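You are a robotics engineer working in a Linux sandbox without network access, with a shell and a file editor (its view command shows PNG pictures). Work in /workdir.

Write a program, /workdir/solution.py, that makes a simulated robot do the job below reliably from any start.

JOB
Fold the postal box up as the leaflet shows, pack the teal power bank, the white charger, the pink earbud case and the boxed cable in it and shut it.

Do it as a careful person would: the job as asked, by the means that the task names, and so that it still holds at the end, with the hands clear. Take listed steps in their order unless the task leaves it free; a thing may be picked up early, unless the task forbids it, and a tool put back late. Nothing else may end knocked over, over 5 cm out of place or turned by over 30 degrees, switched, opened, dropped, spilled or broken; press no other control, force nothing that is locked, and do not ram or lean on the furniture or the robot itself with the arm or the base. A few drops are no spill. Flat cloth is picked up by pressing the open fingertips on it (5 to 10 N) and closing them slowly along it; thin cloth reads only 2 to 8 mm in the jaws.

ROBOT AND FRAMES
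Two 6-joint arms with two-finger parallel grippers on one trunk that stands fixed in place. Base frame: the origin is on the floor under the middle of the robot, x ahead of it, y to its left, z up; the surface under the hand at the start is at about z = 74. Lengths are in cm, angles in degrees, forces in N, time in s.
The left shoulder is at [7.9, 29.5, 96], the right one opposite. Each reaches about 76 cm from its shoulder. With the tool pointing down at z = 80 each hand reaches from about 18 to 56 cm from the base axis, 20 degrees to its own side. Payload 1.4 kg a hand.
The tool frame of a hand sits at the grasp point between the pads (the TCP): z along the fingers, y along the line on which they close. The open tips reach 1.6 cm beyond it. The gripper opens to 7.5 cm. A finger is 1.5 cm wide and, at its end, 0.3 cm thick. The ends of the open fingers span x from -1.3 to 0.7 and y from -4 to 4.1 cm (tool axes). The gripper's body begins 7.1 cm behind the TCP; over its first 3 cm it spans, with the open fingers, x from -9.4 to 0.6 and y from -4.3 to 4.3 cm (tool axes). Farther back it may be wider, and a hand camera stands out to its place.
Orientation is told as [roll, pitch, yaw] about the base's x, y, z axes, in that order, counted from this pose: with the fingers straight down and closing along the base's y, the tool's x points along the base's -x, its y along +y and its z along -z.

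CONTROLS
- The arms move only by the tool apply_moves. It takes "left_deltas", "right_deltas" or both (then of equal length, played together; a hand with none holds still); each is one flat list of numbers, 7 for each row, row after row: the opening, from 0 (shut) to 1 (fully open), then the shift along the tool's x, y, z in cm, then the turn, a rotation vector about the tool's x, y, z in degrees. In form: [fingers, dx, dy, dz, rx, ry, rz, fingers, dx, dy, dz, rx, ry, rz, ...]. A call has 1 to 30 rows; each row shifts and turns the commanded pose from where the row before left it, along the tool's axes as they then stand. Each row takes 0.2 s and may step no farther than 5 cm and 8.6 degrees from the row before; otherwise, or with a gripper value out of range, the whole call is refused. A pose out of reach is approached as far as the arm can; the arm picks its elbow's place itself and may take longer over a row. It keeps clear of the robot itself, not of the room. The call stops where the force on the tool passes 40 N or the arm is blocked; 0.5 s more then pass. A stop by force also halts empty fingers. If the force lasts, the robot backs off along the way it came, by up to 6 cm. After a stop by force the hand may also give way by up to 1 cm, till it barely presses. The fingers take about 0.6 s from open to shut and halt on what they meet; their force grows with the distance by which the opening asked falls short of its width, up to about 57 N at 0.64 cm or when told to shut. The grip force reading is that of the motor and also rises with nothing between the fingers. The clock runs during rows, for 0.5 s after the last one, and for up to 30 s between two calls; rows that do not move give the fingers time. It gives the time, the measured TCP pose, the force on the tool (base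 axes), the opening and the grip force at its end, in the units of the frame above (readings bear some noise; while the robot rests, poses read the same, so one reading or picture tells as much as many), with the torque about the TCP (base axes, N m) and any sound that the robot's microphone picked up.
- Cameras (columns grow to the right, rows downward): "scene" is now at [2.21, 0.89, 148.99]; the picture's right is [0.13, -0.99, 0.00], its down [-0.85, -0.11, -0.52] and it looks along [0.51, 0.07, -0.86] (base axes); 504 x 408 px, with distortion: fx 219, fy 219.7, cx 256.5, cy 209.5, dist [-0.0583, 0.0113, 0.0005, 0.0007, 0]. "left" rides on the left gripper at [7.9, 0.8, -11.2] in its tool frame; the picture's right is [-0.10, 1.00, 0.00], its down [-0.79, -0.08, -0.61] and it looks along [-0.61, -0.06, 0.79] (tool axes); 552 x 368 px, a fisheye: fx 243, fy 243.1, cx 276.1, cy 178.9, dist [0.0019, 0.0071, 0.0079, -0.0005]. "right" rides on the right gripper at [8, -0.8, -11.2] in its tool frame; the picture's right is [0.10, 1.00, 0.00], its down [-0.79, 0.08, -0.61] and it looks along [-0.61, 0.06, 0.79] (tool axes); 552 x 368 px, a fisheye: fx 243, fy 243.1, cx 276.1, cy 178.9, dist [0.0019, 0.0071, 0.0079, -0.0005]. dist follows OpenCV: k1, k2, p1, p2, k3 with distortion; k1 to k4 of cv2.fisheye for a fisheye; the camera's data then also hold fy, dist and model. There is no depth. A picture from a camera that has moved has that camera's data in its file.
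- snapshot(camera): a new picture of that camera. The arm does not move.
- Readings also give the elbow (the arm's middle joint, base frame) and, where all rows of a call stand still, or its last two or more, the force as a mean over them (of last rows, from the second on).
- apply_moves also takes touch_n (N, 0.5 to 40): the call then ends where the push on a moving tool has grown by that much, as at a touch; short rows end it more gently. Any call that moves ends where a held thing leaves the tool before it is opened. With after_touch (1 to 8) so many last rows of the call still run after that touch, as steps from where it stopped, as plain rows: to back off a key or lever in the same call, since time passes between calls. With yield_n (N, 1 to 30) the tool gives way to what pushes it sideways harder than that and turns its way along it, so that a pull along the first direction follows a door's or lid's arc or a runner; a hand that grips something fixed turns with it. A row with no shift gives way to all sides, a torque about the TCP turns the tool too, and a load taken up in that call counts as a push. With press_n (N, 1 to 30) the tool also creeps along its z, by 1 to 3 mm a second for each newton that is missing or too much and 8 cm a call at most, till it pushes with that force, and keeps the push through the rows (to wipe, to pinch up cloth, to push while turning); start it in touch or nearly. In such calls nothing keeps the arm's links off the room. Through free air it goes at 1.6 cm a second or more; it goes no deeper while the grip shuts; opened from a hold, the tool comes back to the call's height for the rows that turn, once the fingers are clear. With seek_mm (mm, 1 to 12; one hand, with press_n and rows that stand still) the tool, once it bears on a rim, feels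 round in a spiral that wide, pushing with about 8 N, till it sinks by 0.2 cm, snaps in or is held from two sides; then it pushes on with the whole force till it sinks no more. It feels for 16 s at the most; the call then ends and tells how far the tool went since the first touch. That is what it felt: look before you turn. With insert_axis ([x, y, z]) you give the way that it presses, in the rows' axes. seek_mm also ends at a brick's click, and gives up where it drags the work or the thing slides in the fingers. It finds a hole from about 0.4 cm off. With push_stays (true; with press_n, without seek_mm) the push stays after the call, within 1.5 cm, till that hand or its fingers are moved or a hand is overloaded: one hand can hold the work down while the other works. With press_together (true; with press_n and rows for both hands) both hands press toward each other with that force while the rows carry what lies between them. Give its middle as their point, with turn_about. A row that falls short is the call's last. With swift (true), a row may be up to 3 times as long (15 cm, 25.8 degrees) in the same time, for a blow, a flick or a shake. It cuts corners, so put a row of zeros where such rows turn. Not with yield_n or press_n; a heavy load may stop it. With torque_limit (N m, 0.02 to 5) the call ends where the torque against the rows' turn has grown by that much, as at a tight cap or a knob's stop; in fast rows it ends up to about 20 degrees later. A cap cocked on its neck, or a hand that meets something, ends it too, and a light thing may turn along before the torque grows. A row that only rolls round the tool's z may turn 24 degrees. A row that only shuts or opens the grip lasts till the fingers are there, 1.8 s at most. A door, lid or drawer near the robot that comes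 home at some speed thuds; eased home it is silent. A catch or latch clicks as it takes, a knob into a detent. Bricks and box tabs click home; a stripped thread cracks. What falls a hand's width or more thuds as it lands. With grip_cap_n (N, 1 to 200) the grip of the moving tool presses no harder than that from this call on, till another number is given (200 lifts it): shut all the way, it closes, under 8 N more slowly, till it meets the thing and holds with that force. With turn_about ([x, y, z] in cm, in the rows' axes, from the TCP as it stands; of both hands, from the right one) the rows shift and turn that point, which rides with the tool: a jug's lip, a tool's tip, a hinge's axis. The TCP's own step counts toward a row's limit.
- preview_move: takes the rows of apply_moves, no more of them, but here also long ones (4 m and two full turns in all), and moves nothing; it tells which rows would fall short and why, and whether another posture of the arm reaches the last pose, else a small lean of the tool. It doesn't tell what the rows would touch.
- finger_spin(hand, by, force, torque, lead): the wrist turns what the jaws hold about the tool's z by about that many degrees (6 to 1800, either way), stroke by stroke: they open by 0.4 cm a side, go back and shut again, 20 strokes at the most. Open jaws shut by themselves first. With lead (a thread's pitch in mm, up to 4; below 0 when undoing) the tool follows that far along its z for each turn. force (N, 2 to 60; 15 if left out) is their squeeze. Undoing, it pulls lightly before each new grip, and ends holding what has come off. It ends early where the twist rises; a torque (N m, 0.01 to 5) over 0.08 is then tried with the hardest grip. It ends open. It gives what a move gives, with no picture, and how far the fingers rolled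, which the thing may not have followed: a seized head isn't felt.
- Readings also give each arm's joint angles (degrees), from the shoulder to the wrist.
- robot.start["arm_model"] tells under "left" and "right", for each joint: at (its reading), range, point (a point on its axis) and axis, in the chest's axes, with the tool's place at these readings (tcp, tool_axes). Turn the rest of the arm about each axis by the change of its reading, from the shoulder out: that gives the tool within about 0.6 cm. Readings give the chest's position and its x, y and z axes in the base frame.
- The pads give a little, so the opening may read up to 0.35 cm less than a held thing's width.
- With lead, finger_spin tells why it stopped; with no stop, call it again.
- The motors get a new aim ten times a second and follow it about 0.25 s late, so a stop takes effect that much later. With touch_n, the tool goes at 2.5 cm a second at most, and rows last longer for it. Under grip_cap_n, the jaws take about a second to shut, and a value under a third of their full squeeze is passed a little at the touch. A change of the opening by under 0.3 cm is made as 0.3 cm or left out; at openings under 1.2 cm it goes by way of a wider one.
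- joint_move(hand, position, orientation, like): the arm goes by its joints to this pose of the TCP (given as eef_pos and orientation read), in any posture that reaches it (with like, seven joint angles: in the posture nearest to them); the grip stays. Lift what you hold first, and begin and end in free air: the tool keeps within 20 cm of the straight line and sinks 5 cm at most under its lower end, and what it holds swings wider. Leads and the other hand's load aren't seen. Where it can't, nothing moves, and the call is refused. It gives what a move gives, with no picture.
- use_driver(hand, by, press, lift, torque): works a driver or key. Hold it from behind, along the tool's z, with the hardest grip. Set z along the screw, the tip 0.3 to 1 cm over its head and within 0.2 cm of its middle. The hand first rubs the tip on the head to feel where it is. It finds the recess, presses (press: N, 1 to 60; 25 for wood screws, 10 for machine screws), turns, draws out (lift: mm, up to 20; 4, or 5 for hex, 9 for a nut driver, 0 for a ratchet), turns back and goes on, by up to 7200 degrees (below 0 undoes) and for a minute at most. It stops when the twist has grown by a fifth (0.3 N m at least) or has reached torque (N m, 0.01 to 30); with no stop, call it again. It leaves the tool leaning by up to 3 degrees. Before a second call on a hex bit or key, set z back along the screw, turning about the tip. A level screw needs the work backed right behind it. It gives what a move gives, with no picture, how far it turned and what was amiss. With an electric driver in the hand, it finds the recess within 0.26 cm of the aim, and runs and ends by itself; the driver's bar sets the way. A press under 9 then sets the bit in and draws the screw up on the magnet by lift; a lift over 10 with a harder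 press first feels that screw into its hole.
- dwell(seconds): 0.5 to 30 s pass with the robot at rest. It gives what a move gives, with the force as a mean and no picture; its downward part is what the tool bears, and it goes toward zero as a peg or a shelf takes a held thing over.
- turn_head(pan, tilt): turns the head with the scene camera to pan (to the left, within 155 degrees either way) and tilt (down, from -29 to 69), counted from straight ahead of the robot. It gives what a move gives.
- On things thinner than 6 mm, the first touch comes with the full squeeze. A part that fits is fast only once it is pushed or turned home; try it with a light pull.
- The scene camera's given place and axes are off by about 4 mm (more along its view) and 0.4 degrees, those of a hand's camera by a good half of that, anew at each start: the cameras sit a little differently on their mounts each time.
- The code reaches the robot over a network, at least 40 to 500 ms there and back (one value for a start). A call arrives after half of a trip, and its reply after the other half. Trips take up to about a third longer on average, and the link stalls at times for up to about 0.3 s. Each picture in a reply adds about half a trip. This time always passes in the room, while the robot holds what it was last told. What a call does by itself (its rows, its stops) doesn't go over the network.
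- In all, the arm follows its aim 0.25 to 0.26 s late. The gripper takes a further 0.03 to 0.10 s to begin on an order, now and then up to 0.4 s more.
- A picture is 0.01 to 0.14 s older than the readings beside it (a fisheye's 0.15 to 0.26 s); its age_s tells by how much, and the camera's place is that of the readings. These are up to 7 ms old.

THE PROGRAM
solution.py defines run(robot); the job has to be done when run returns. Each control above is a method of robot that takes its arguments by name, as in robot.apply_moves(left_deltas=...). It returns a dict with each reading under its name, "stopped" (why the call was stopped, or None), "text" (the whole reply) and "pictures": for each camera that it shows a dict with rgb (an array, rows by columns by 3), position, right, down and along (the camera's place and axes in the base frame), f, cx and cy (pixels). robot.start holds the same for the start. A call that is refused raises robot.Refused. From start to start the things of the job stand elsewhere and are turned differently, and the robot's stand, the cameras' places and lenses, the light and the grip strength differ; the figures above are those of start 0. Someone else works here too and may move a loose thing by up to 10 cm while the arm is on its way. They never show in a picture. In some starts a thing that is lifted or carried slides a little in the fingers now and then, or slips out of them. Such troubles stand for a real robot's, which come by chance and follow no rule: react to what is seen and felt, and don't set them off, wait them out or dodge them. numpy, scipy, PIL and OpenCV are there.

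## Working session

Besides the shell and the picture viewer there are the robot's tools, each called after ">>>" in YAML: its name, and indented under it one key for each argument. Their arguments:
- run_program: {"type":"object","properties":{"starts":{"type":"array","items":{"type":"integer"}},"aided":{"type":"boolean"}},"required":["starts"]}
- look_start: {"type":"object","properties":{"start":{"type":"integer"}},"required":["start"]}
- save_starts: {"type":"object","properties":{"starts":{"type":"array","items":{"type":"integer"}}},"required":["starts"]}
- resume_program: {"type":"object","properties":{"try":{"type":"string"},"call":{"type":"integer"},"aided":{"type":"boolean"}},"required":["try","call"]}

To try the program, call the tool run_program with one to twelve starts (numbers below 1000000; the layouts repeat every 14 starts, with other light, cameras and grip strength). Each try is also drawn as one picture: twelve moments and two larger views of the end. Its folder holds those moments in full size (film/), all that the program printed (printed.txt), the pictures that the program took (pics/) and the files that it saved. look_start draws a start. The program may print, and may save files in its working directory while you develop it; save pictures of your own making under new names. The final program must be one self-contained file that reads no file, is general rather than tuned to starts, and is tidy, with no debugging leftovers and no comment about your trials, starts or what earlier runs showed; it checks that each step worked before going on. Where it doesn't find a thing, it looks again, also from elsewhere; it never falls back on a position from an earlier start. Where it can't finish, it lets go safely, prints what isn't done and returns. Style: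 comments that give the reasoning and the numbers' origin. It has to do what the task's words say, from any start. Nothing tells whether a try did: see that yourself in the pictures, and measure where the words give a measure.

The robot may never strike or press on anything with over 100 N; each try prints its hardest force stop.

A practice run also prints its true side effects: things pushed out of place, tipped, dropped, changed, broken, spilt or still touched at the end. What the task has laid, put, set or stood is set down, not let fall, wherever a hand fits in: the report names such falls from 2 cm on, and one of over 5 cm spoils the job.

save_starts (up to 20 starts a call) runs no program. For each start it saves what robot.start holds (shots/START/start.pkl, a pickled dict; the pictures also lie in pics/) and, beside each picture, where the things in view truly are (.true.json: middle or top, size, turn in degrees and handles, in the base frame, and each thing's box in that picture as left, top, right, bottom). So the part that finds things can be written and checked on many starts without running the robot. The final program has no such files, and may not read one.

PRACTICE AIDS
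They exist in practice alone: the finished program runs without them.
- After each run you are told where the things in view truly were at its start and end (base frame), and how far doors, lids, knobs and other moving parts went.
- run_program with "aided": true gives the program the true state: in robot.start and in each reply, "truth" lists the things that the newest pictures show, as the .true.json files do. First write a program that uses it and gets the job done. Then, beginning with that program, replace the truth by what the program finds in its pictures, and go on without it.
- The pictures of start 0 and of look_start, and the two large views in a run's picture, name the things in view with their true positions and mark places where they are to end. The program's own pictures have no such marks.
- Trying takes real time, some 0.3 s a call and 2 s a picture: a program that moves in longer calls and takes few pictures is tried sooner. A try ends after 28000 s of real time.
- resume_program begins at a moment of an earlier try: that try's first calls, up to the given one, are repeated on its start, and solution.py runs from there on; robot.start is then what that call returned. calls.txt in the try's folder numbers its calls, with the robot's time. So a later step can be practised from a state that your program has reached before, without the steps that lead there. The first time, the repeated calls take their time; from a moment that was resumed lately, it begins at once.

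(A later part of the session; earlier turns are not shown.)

View /workdir/tmp/o.png

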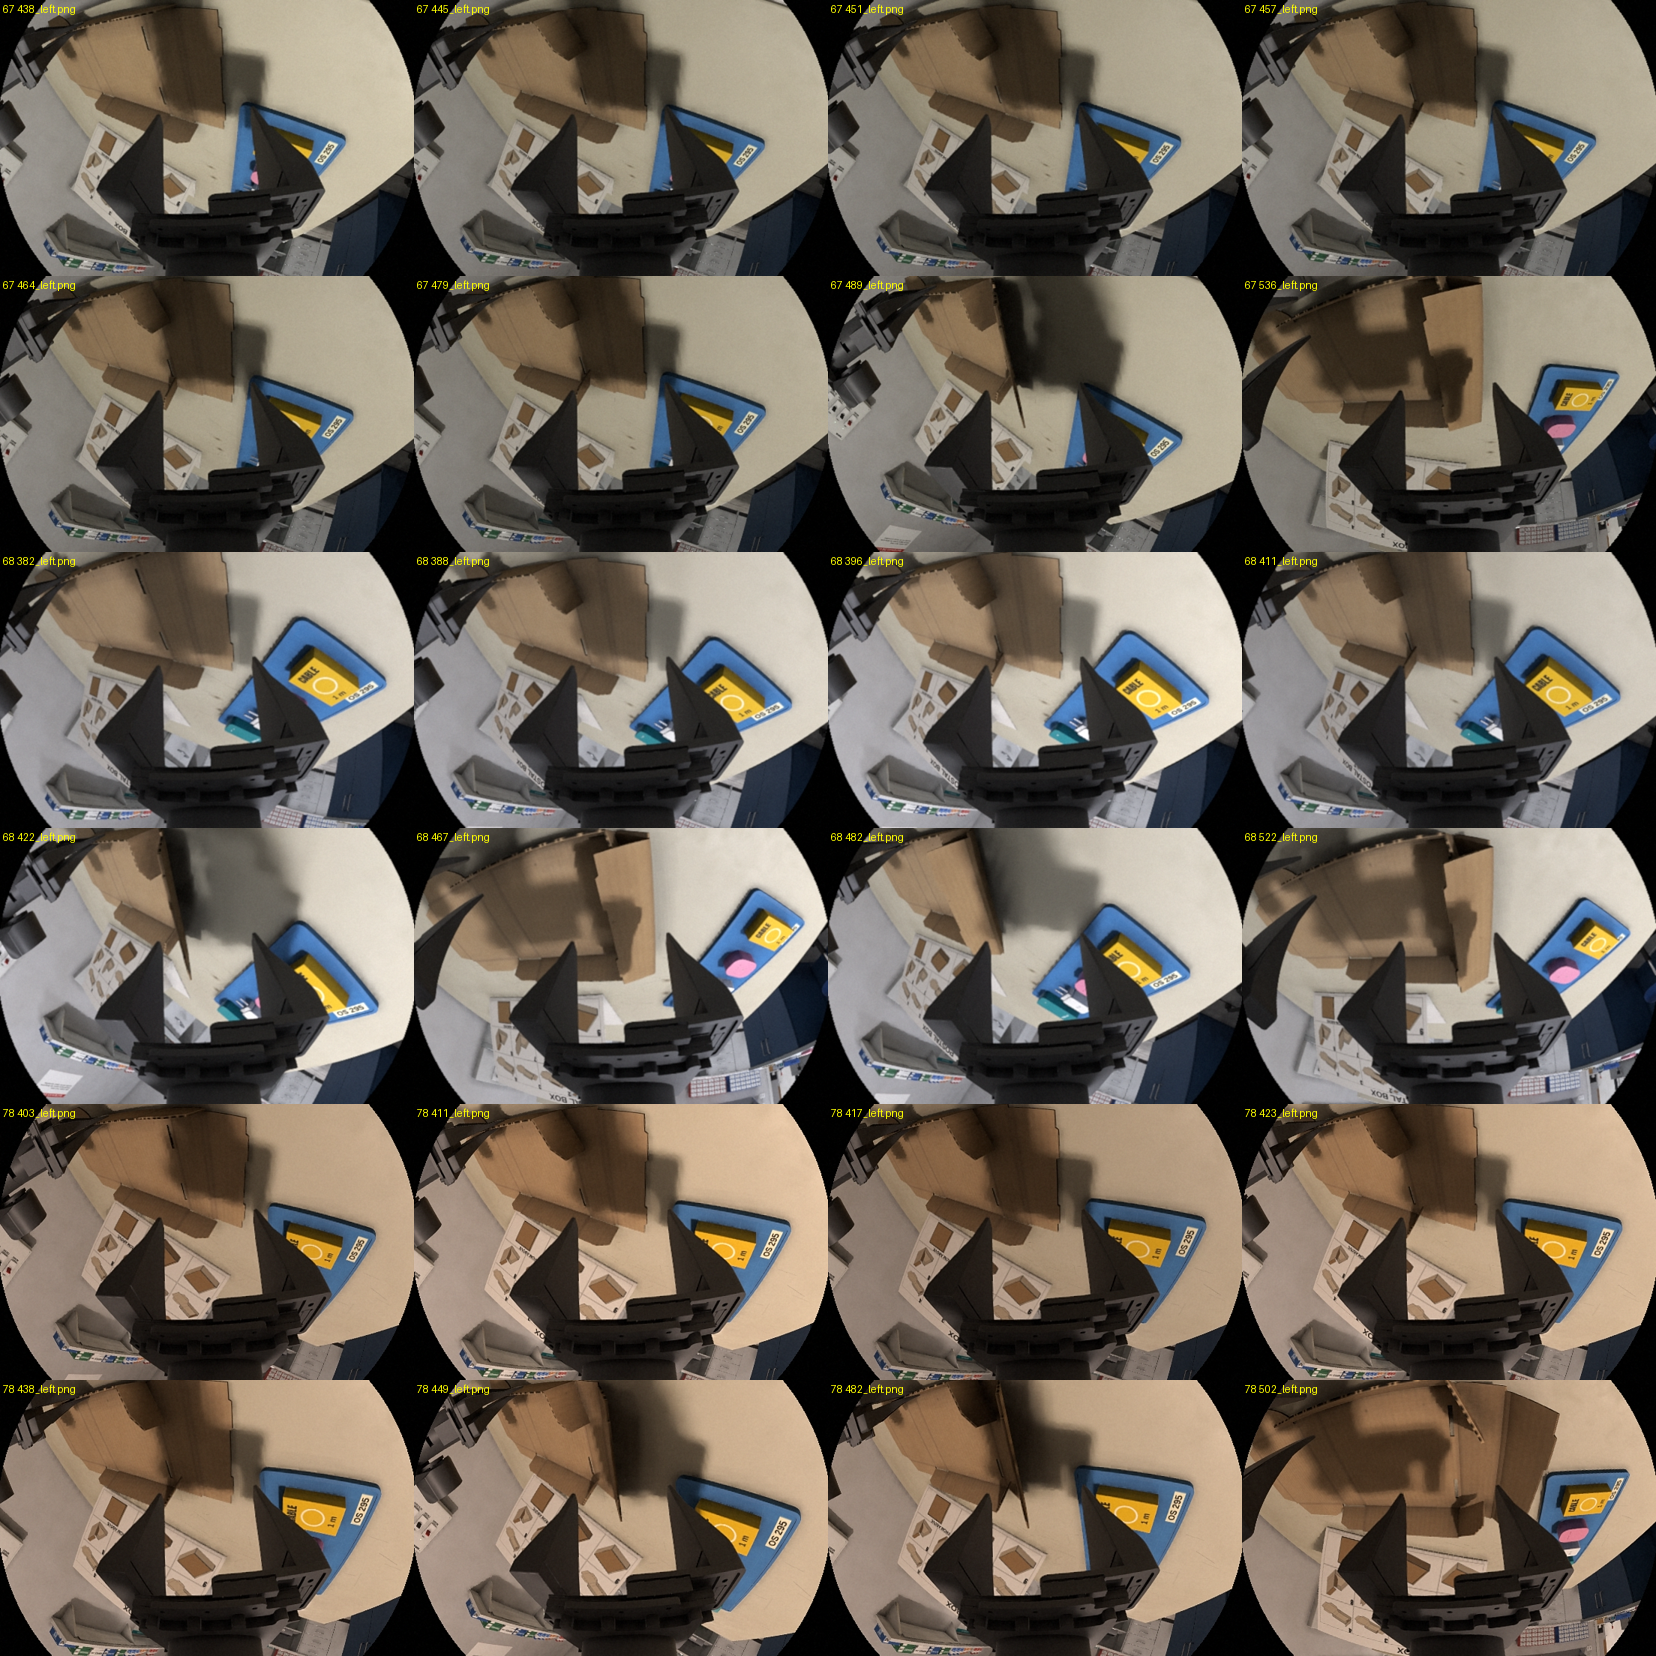

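```bash
cd /workdir; for f in $(grep -l "^pinched" runs/*/detail.txt | tail -14); do echo "## $f"; grep -E "^(up|looked|hooked|down|pinched|slid|let go)" $f | cut -c1-130 | head -14; done | tail -130; grep -h "clicks" runs/111_start*/printed.txt runs/110_start*/printed.txt | grep -o "\[front@[0-9]*\].*" | cut -c1-120; grep -E "^(422|467|411) " runs/115_start68/calls.txt;  grep -E "^(489|479) " runs/115_start67/calls.txt; cat tmp/e.py; cat mk.sh rs.sh
```

```text
pinched 90,70,110 tab -0.63 | 90,88 | 90,90 [-0.5  2.4] [-0.  2. 15.] w0.9 g52 [39.9, -14.6] 0
let go 90,80,99 tab -0.75 | 91,89 | 90,90 [-3.6  9.3] [ 2. -1.  0.] w7.5 g0 [39.9, -14.5] 0
up 58,64,-0 | 0,0 | 88,89? [ 0. -3.  1.] [-0.  1. -0.] [41.8, -12.5] 0 
## runs/111_start45/detail.txt
up 75,7,6  | 81,68 | 86,83 [0.1 7.2] [-1.  3. -1.] w1.0 g1 [39.8, -14.5] 2
looked 39,1,1  | 91,67 | 87,64 [8.9 9.9] [-0. -0.  1.] w7.5 g0 [39.8, -14.4] 0
hooked 90,98,29  | 91,90 | 90,90 [-4.2  2.4] [-0.  0.  5.] w4.2 g0
down 88,96,48  | 92,90 | 90,90 [-1.9  3.3] [ 3. -4. -1.] w2.4 g4 [39.6, -13.7] 1
down 88,97,48  | 91,90 | 90,90 [-2.2  2.8] [-2.  2.  3.] w2.3 g3 [39.8, -14.1] 0
down 89,97,62 tab -2.43 | 91,90 | 90,90 [-1.7  2.2] [-2.  1. 19.] w1.8 g10
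pinched 89,76,94 tab -1.51 | 91,88 | 90,90 [-1.3  2.3] [-1.  3. 18.] w1.3 g44 [39.8, -14.2] 0
slid 0 89,75,95 tab -1.47 | 90,88 | 90,90 [-1.1  1.2] [-3.  3. 28.] w1.4 g19
slid 0 89,75,96 tab -1.42 | 90,88 | 90,90 [-1.   0.6] [-1.  1. 31.] w1.4 g20
pinched 90,72,108 tab -0.64 | 91,88 | 90,90 [-0.9  2.1] [-1.  3. -1.] w0.9 g51 [40.0, -14.0] 1
slid 0 90,76,104 tab -0.64 | 91,89 | 90,90 [-1.   1.4] [-2. -0. 14.] w0.9 g15 [39.8, -14.3] 0
slid 2 90,80,101 tab -0.63 | 91,89 | 90,90 [-1.   1.1] [-0.  2. 24.] w0.9 g19
let go 90,81,98 tab -0.75 | 92,89 | 90,90 [-3.6  9.1] [-1.  1. -0.] w7.5 g0 [39.9, -14.1] 1
up 91,21,2 | 1,0 | 90?,89? [-1. -1. -1.] [-0.  2.  1.] [40.9, -11.9] 0 1
## runs/111_start46/detail.txt
up 76,8,6  | 76,67 | 86,84 [0.2 7.2] [-0.  4.  0.] w1.0 g1 [40.0, -15.0] 0
looked 38,1,1  | 89,67? | 85,63 [9.5 9.8] [0. 0. 0.] w7.5 g0 [39.9, -15.2] 0
hooked 90,97,34  | 90,90 | 90,90 [-3.9  2.3] [-1.  0.  5.] w4.2 g1 [39.9, -15.3] 0
down 89,96,58 tab -2.76 | 91,90 | 90,90 [-1.3  3. ] [ 3. -3. -2.] w2.3 g3 [39.7, -14.6] 2
down 89,96,58 tab -2.76 | 90,90 | 90,90 [-1.8  2.5] [-2.  0.  0.] w2.3 g4 [39.9, -15.1] 1
down 89,95,64 tab -2.38 | 90,90 | 90,90 [-1.6  2.1] [-2.  4. 12.] w2.0 g8 [39.8, -15.2] 0
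pinched 90,70,108 tab -0.80 | 89,88 | 90,90 [-0.7  2.1] [-1.  2. 15.] w1.0 g39
slid 0 90,70,109 tab -0.78 | 89,88 | 90,90 [-0.6  0.6] [-0.  1. 14.] w1.0 g13
slid 0 90,70,109 tab -0.77 | 89,88 | 90,90 [-0.6  0.2] [-0.  1. 22.] w1.0 g13
pinched 90,76,104 tab -0.63 | 89,89 | 90,90 [-0.6  2.4] [ 0.  4. -2.] w0.9 g51 [39.9, -15.0] 1
slid 2 90,79,101 tab -0.63 | 89,89 | 90,90 [-0.6  1.6] [ 1.  0. 18.] w0.9 g19 [39.9, -15.3] 0
let go 90,80,100 tab -0.75 | 90,89 | 90,90 [-3.6  9.5] [ 1. -1. -1.] w7.5 g0 [39.9, -15.1] 1
up 92,23,2 | 0,0 | 88?,89? [ 0. -2. -0.] [-2.  2.  3.] [41.4, -12.8] -1 2
## runs/111_start47/detail.txt
up 76,7,6  | 78,68 | 86,84 [0.3 7.3] [-2.  4. -0.] w1.0 g1 [41.3, -14.9] 0
looked 39,1,1  | 90,68? | 86,70 [9.2 9.6] [ 1.  0. -0.] w7.5 g0
hooked 90,82,19  | 90,92 | 90,112 [-3.7  4. ] [-0.  5. 29.] w4.2 g0 [41.3, -14.8] 0
down 88,95,57 tab -2.92 | 90,90 | 90,90 [-1.6  3.2] [-0. -2. -1.] w2.3 g2 [41.3, -14.4] 1
down 88,96,58 tab -2.80 | 90,90 | 90,90 [-1.7  2.8] [-2.  1.  4.] w2.3 g2 [41.4, -14.6] 0
down 90,89,71 tab -2.31 | 90,89 | 90,90 [-1.6  2.5] [-0.  3. 21.] w1.9 g15 [41.4, -14.7] 0
pinched 90,69,111 tab -0.63 | 90,89 | 90,90 [-0.6  2.5] [ 1. -1. 20.] w0.8 g59 [41.4, -14.8] 0
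let go 90,80,99 tab -0.75 | 90,89 | 90,90 [-3.5  9. ] [1. 0. 0.] w7.5 g0
up 91,20,2 | 0,0 | 90?,89? [ 1. -1.  0.] [-1.  1.  4.] [41.9, -12.3] -1 
## runs/111_start48/detail.txt
up 68,9,8  | 79,65 | 84,79 [0.3 7.3] [-0.  3.  1.] w1.0 g1 [39.5, -14.9] 3
looked 34,1,1  | 87,65 | 82,61 [ 9.  10.2] [ 0. -0.  0.] w7.5 g0 [39.5, -14.9] 1
hooked 91,86,20  | 89,92 | 90,104 [-4.1  4. ] [-2.  6. 30.] w4.2 g0 [39.6, -15.6] 1
down 90,84,26  | 89,92 | 90,103 [-3.6  5.1] [-2. -0. 14.] w2.5 g10
down 90,83,30  | 89,92 | 90,101 [-3.7  4.6] [-4.  3. 27.] w2.5 g6
down 89,88,75 tab -2.09 | 89,89 | 90,90 [-2.9  2.6] [-2.  3. 22.] w1.7 g48 [39.4, -15.5] 1
pinched 89,73,99 tab -1.30 | 89,88 | 90,90 [-2.4  2.7] [-3.  1. 20.] w1.2 g57
slid 0 89,72,101 tab -1.23 | 89,88 | 90,90 [-2.3  1.3] [-1.  0. 27.] w1.3 g20
slid 0 89,72,102 tab -1.20 | 89,88 | 90,90 [-2.2  0.7] [-1. -1. 27.] w1.3 g19
pinched 90,72,109 tab -0.63 | 89,88 | 90,90 [-0.9  2. ] [-0.  1. -2.] w0.8 g54 [39.6, -13.9] 2
slid 0 90,72,108 tab -0.63 | 88,88 | 90,90 [-1.5  0.9] [ 0. -2.  8.] w0.9 g15 [39.2, -14.7] 1
slid 0 90,72,108 tab -0.64 | 88,88 | 90,90 [-1.5  0.7] [-0. -1. 15.] w0.9 g15 [39.3, -14.8] 1
pinched 90,74,106 tab -0.63 | 88,88 | 90,90 [-1.1  1.9] [ 2. -6.  1.] w0.9 g58 [39.5, -14.2] 1
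slid 0 90,76,105 tab -0.63 | 88,89 | 90,90 [-1.2  1.2] [-0. -2. 13.] w0.9 g14 [39.3, -14.4] 1
## runs/111_start49/detail.txt
up 77,8,6  | 78,68 | 86,84 [0.2 7.1] [-0.  2.  1.] w1.0 g1 [39.6, -13.4] 0
looked 39,1,1  | 90,68? | 86,62 [9.3 9.8] [0. 0. 1.] w7.5 g0
hooked 90,98,35  | 90,90 | 90,90 [-3.8  2.2] [0. 0. 4.] w4.2 g1
down 88,96,55 tab -2.99 | 92,90 | 90,90 [-1.7  3.1] [ 2. -2. -1.] w2.3 g3 [39.6, -13.3] 2
down 89,97,56 tab -2.87 | 90,90 | 90,90 [-1.8  2.6] [-2.  1.  5.] w2.3 g2 [39.6, -13.3] 0
down 89,97,62 tab -2.41 | 90,90 | 90,90 [-1.5  2.2] [-2.  3. 18.] w2.0 g11
pinched 90,71,104 tab -1.10 | 90,88 | 90,90 [-0.8  2.3] [-2.  4. 20.] w1.1 g44
slid 0 90,70,106 tab -0.96 | 90,88 | 90,90 [-0.7  0.5] [-0.  0. 15.] w1.2 g10
slid 0 90,70,106 tab -0.94 | 90,88 | 90,90 [-0.6  0.2] [-0.  2. 26.] w1.2 g10
pinched 90,72,108 tab -0.63 | 90,88 | 90,90 [-0.7  2.1] [-1.  5.  0.] w0.9 g51 [39.7, -13.4] 1
slid 0 90,79,102 tab -0.63 | 90,89 | 90,90 [-0.5  1.6] [-0.  2. 16.] w1.0 g15 [39.7, -13.4] 0
slid 2 90,80,101 tab -0.64 | 90,89 | 90,90 [-0.5  0.9] [-0.  1. 18.] w1.0 g15
let go 90,79,100 tab -0.75 | 90,89 | 90,90 [-3.6  9.1] [ 0. -1. -0.] w7.5 g0
up 92,19,2 | 0,0 | 89?,90? [-1. -0.  1.] [-1.  1.  1.] [41.5, -11.7] 1 1
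## runs/111_start50/detail.txt
up 83,4,3  | 76,64 | 88,86 [0.5 6.9] [-1.  5. -1.] w1.0 g1 [40.5, -18.7] 0
looked 39,1,1  | 89,64? | 85,59 [9.2 9.9] [-0. -0.  0.] w7.5 g0 [40.4, -18.3] 0
hooked 88,96,39  | 90,90 | 90,90 [-3.8  1.8] [-2.  2. -0.] w4.2 g3 [40.3, -18.2] 1
down 89,86,78 tab -2.01 | 92,89 | 90,90 [-0.5  2.8] [-1.  2. -4.] w2.2 g5 [40.5, -17.1] 5
down 89,86,78 tab -2.00 | 89,89 | 90,90 [-0.7  2. ] [ 2. -3.  0.] w2.2 g5 [40.3, -17.8] 1
down 89,74,95 tab -1.51 | 88,88 | 90,90 [-1.3  1.3] [-2.  1.  2.] w1.9 g0 [40.3, -18.2] 0
pinched 90,71,109 tab -0.63 | 88,88 | 90,90 [-0.2  1.4] [-3.  3. -0.] w0.8 g50 [40.4, -18.3] 0
slid 0 90,73,107 tab -0.63 | 88,88 | 90,90 [-0.2  1. ] [-1.  0. 23.] w0.9 g17
slid 0 90,74,107 tab -0.63 | 88,88 | 90,90 [0.1 0.6] [-1.  1. 29.] w0.9 g17
pinched 90,77,104 tab -0.63 | 89,89 | 90,90 [-0.2  2.2] [ 3. -3.  1.] w0.8 g50 [40.1, -18.1] 1
slid 0 90,79,101 tab -0.64 | 89,89 | 90,90 [-0.7  1.7] [ 0.  0. 19.] w0.9 g18 [40.0, -18.2] 0
slid 0 90,79,101 tab -0.64 | 89,89 | 90,90 [-0.5  1.2] [ 1. -0. 21.] w0.9 g18
pinched 90,80,100 tab -0.63 | 89,89 | 90,90 [-0.   1.8] [-3.  4. -4.] w0.9 g50 [40.3, -17.9] 1
slid 0 90,80,100 tab -0.64 | 89,89 | 90,90 [-0.3  1.2] [ 0. -1. 15.] w0.9 g17 [40.2, -18.2] 0
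## runs/111_start51/detail.txt
up 73,8,7  | 78,70 | 85,83 [0. 7.] [-0.  3.  0.] w1.0 g1 [39.8, -14.9] 1
looked 36,1,1  | 89,69 | 84,64 [8.7 9.6] [0. 0. 1.] w7.5 g0 [39.8, -14.9] 0
hooked 88,96,40  | 90,90 | 90,90 [-4.2  2.3] [0. 0. 5.] w4.2 g1
down 88,96,55 tab -3.02 | 90,90 | 90,90 [-1.9  3.3] [ 1. -4. -2.] w2.3 g3 [39.7, -13.9] 2
down 88,96,56 tab -2.93 | 90,90 | 90,90 [-2.3  2.6] [ 0. -2.  3.] w2.3 g2 [39.7, -14.4] 1
down 89,94,66 tab -2.33 | 89,90 | 90,90 [-2.2  2.1] [-2.  2. 14.] w1.8 g9 [39.7, -14.6] 0
pinched 90,70,108 tab -0.79 | 89,88 | 90,90 [-1.5  2.2] [ 1.  0. 16.] w1.0 g60
slid 0 90,70,109 tab -0.76 | 89,88 | 90,90 [-1.2  0.8] [-1. -2. 17.] w1.0 g10
slid 0 90,71,110 tab -0.62 | 89,88 | 90,90 [-1.2  0.1] [ 1. -2. 17.] w1.0 g12
pinched 90,79,101 tab -0.63 | 89,89 | 90,90 [-1.   2.3] [-2.  2. -1.] w0.9 g60 [39.9, -14.2] 2
let go 90,79,100 tab -0.75 | 89,89 | 90,90 [-3.4  9.2] [ 2. -2. -0.] w7.5 g0 [39.9, -14.3] 1
up 90,23,2 | 1,0 | 88?,89? [-0. -0.  1.] [ 0. -1.  2.] [41.6, -12.0] 0 
## runs/111_start52/detail.txt
up 72,8,7  | 80,64 | 85,81 [0.2 7.2] [-2.  3. -1.] w1.0 g1 [39.6, -14.1] 2
looked 36,1,1  | 90,64 | 86,57 [ 8.9 10. ] [-0.  0.  1.] w7.5 g0 [39.6, -14.1] 0
hooked 90,98,33  | 90,90 | 90,90 [-4.4  2.5] [ 0. -1.  5.] w4.2 g1 [39.7, -14.1] 0
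down 89,97,58 tab -2.75 | 91,90 | 90,90 [-1.6  3.3] [ 1. -2. -2.] w2.2 g4 [39.4, -13.0] 2
down 89,97,58 tab -2.72 | 90,90 | 90,90 [-2.   2.7] [-1.  1.  2.] w2.2 g3 [39.5, -13.5] 1
down 89,97,62 tab -2.42 | 90,90 | 90,90 [-2.1  2.2] [-2.  1. 12.] w2.0 g6 [39.6, -13.8] 0
pinched 89,75,96 tab -1.42 | 90,88 | 90,90 [-1.6  2.2] [-1.  4. 12.] w1.3 g51
slid 0 89,74,98 tab -1.37 | 90,88 | 90,90 [-1.4  1.3] [-0.  1. 25.] w1.4 g16
slid 0 89,73,98 tab -1.35 | 90,88 | 90,90 [-1.3  0.7] [-1.  2. 28.] w1.4 g18
pinched 90,71,110 tab -0.62 | 92,88 | 90,90 [-0.3  2.1] [-1.  3. -5.] w0.8 g54 [40.1, -12.7] 5
slid 0 90,70,110 tab -0.63 | 92,88 | 90,90 [-0.9  1. ] [-1.  2. -0.] w0.9 g14 [39.6, -13.5] 2
slid 0 90,71,109 tab -0.64 | 90,88 | 90,90 [-1.   0.3] [ 1. -2.  6.] w0.9 g16 [39.4, -13.7] 0
pinched 90,78,103 tab -0.63 | 90,89 | 90,90 [-0.9  2.2] [ 1. -5.  0.] w0.9 g54 [39.7, -13.5] 0
slid 2 90,80,100 tab -0.64 | 90,89 | 90,90 [-0.9  1.7] [ 0. -1. 16.] w0.9 g13 [39.7, -13.6] 0
## runs/111_start53/detail.txt
up 75,8,7  | 79,70 | 86,84 [0.2 7.2] [-0.  4. -1.] w1.0 g0 [39.6, -17.6] 0
looked 39,1,1  | 92,70 | 88,66 [8.6 9.8] [ 0. -0.  1.] w7.5 g0
hooked 90,98,32  | 92,90 | 90,90 [-4.3  2.5] [-0. -0.  5.] w4.2 g1
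down 88,96,45  | 92,90 | 90,90 [-2.3  3.4] [ 0. -3. -0.] w2.4 g3 [39.5, -17.4] 0
down 88,97,48  | 92,90 | 90,90 [-2.3  3. ] [-1.  2.  5.] w2.3 g2
down 89,97,61 tab -2.43 | 92,90 | 90,90 [-1.9  2.6] [-1.  2. 15.] w1.8 g8
pinched 89,81,86 tab -1.79 | 92,89 | 90,90 [-1.6  2.6] [-0.  1. 18.] w1.4 g33
slid 0 89,80,87 tab -1.75 | 92,89 | 90,90 [-1.3  1.6] [-1.  3. 30.] w1.4 g18
slid 0 89,80,87 tab -1.73 | 92,89 | 90,90 [-1.3  1.2] [ 0.  1. 34.] w1.5 g20
pinched 90,70,110 tab -0.62 | 92,88 | 90,90 [-0.4  1.9] [-0.  4. -8.] w0.8 g52 [40.2, -16.3] 4
slid 0 90,70,110 tab -0.63 | 92,88 | 90,90 [-0.4  0.9] [2. 1. 2.] w0.9 g20 [39.9, -16.5] 2
slid 0 90,71,109 tab -0.64 | 91,88 | 90,90 [-0.6  0.2] [ 2. -1.  9.] w0.9 g20 [39.8, -16.8] 0
pinched 90,75,105 tab -0.63 | 91,89 | 90,90 [-0.7  2.2] [ 1. -4.  0.] w0.9 g52 [39.9, -16.9] 0
slid 0 90,79,101 tab -0.63 | 91,89 | 90,90 [-0.7  1.8] [-0. -1. 17.] w0.9 g18
[front@422] clicks 2 92/90,80,99 
[front@402] clicks 2 92/90,80,99 
[front@387] clicks 2 92/90,81,98 
[front@511] clicks 2 92/90,80,100 
[front@605] clicks 2 92/90,80,99 
[front@458] clicks 2 93/90,79,100 
[front@419] STOP seat_tabs w 2 (left hand): force 40 N  clicks 2 92/90,79,100 
[front@482] STOP seat_tabs w 2 (left hand): force 40 N  clicks 0 92/90,82,97 
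[front@376] clicks 2 92/90,79,100 
[front@405] clicks 2 92/90,81,98 
[front@448] clicks 2 92/90,81,98 
[front@441] clicks 2 92/90,80,99 
[front@437] clicks 2 92/90,80,99 
[front@562] clicks 2 92/90,80,99 
[front@539] STOP seat_tabs w 2 (left hand): force 40 N  clicks 2 92/90,80,99 
[front@748] clicks 0 51/51,37,68 
[front@850] clicks 0 50/51,27,71 
[front@894] clicks 0 48/50,2,32 Setback: the front wall does not lock
[front@970] clicks 0 11/47,4,35 
[front@1014] STOP roll_front other arm; short by 0. STOP roll_front other arm; short by 0. STOP roll_front other arm; sh
[front@1075] clicks 0 50/51,5,33 Setback: the front wall does not lock
[front@1127] clicks 0 42/50,6,35 
[front@1180] clicks 0 49/51,5,33 
[front@1221] clicks 0 48/51,6,33 Setback: the front wall does not lock
411 600.9 s apply_moves
422 620.5 s apply_moves
467 709.3 s apply_moves
479 637.0 s apply_moves
489 653.8 s apply_moves
OPTIONS = dict(loud=False, steps=False, maxstops=12, maxcalls=1300, lids=True, states=False, maxsetbacks=2)
#!/bin/bash
# mk.sh experiment.py : builds solution.py from the parts and an experiment
cd /workdir; cat src/[a-x]_*.py src/y_dev.py $1 > solution.py; python -m py_compile solution.py
#!/bin/bash
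# rs.sh runs/NNN_startS call : builds solution.py from tmp/e.py with the saved state of that try
cd /workdir; python - "$1" "$2" <<'P'
import sys,json
S=[json.loads(l) for l in open(sys.argv[1]+'/states.txt')]; c=int(sys.argv[2])
S=[d for d in S if d['calls']<=c][-1:]
open('tmp/r.py','w').write(f'STATES = {S}\nCALL = {c}\n'+open('tmp/e.py').read())
P
./mk.sh tmp/r.py
```

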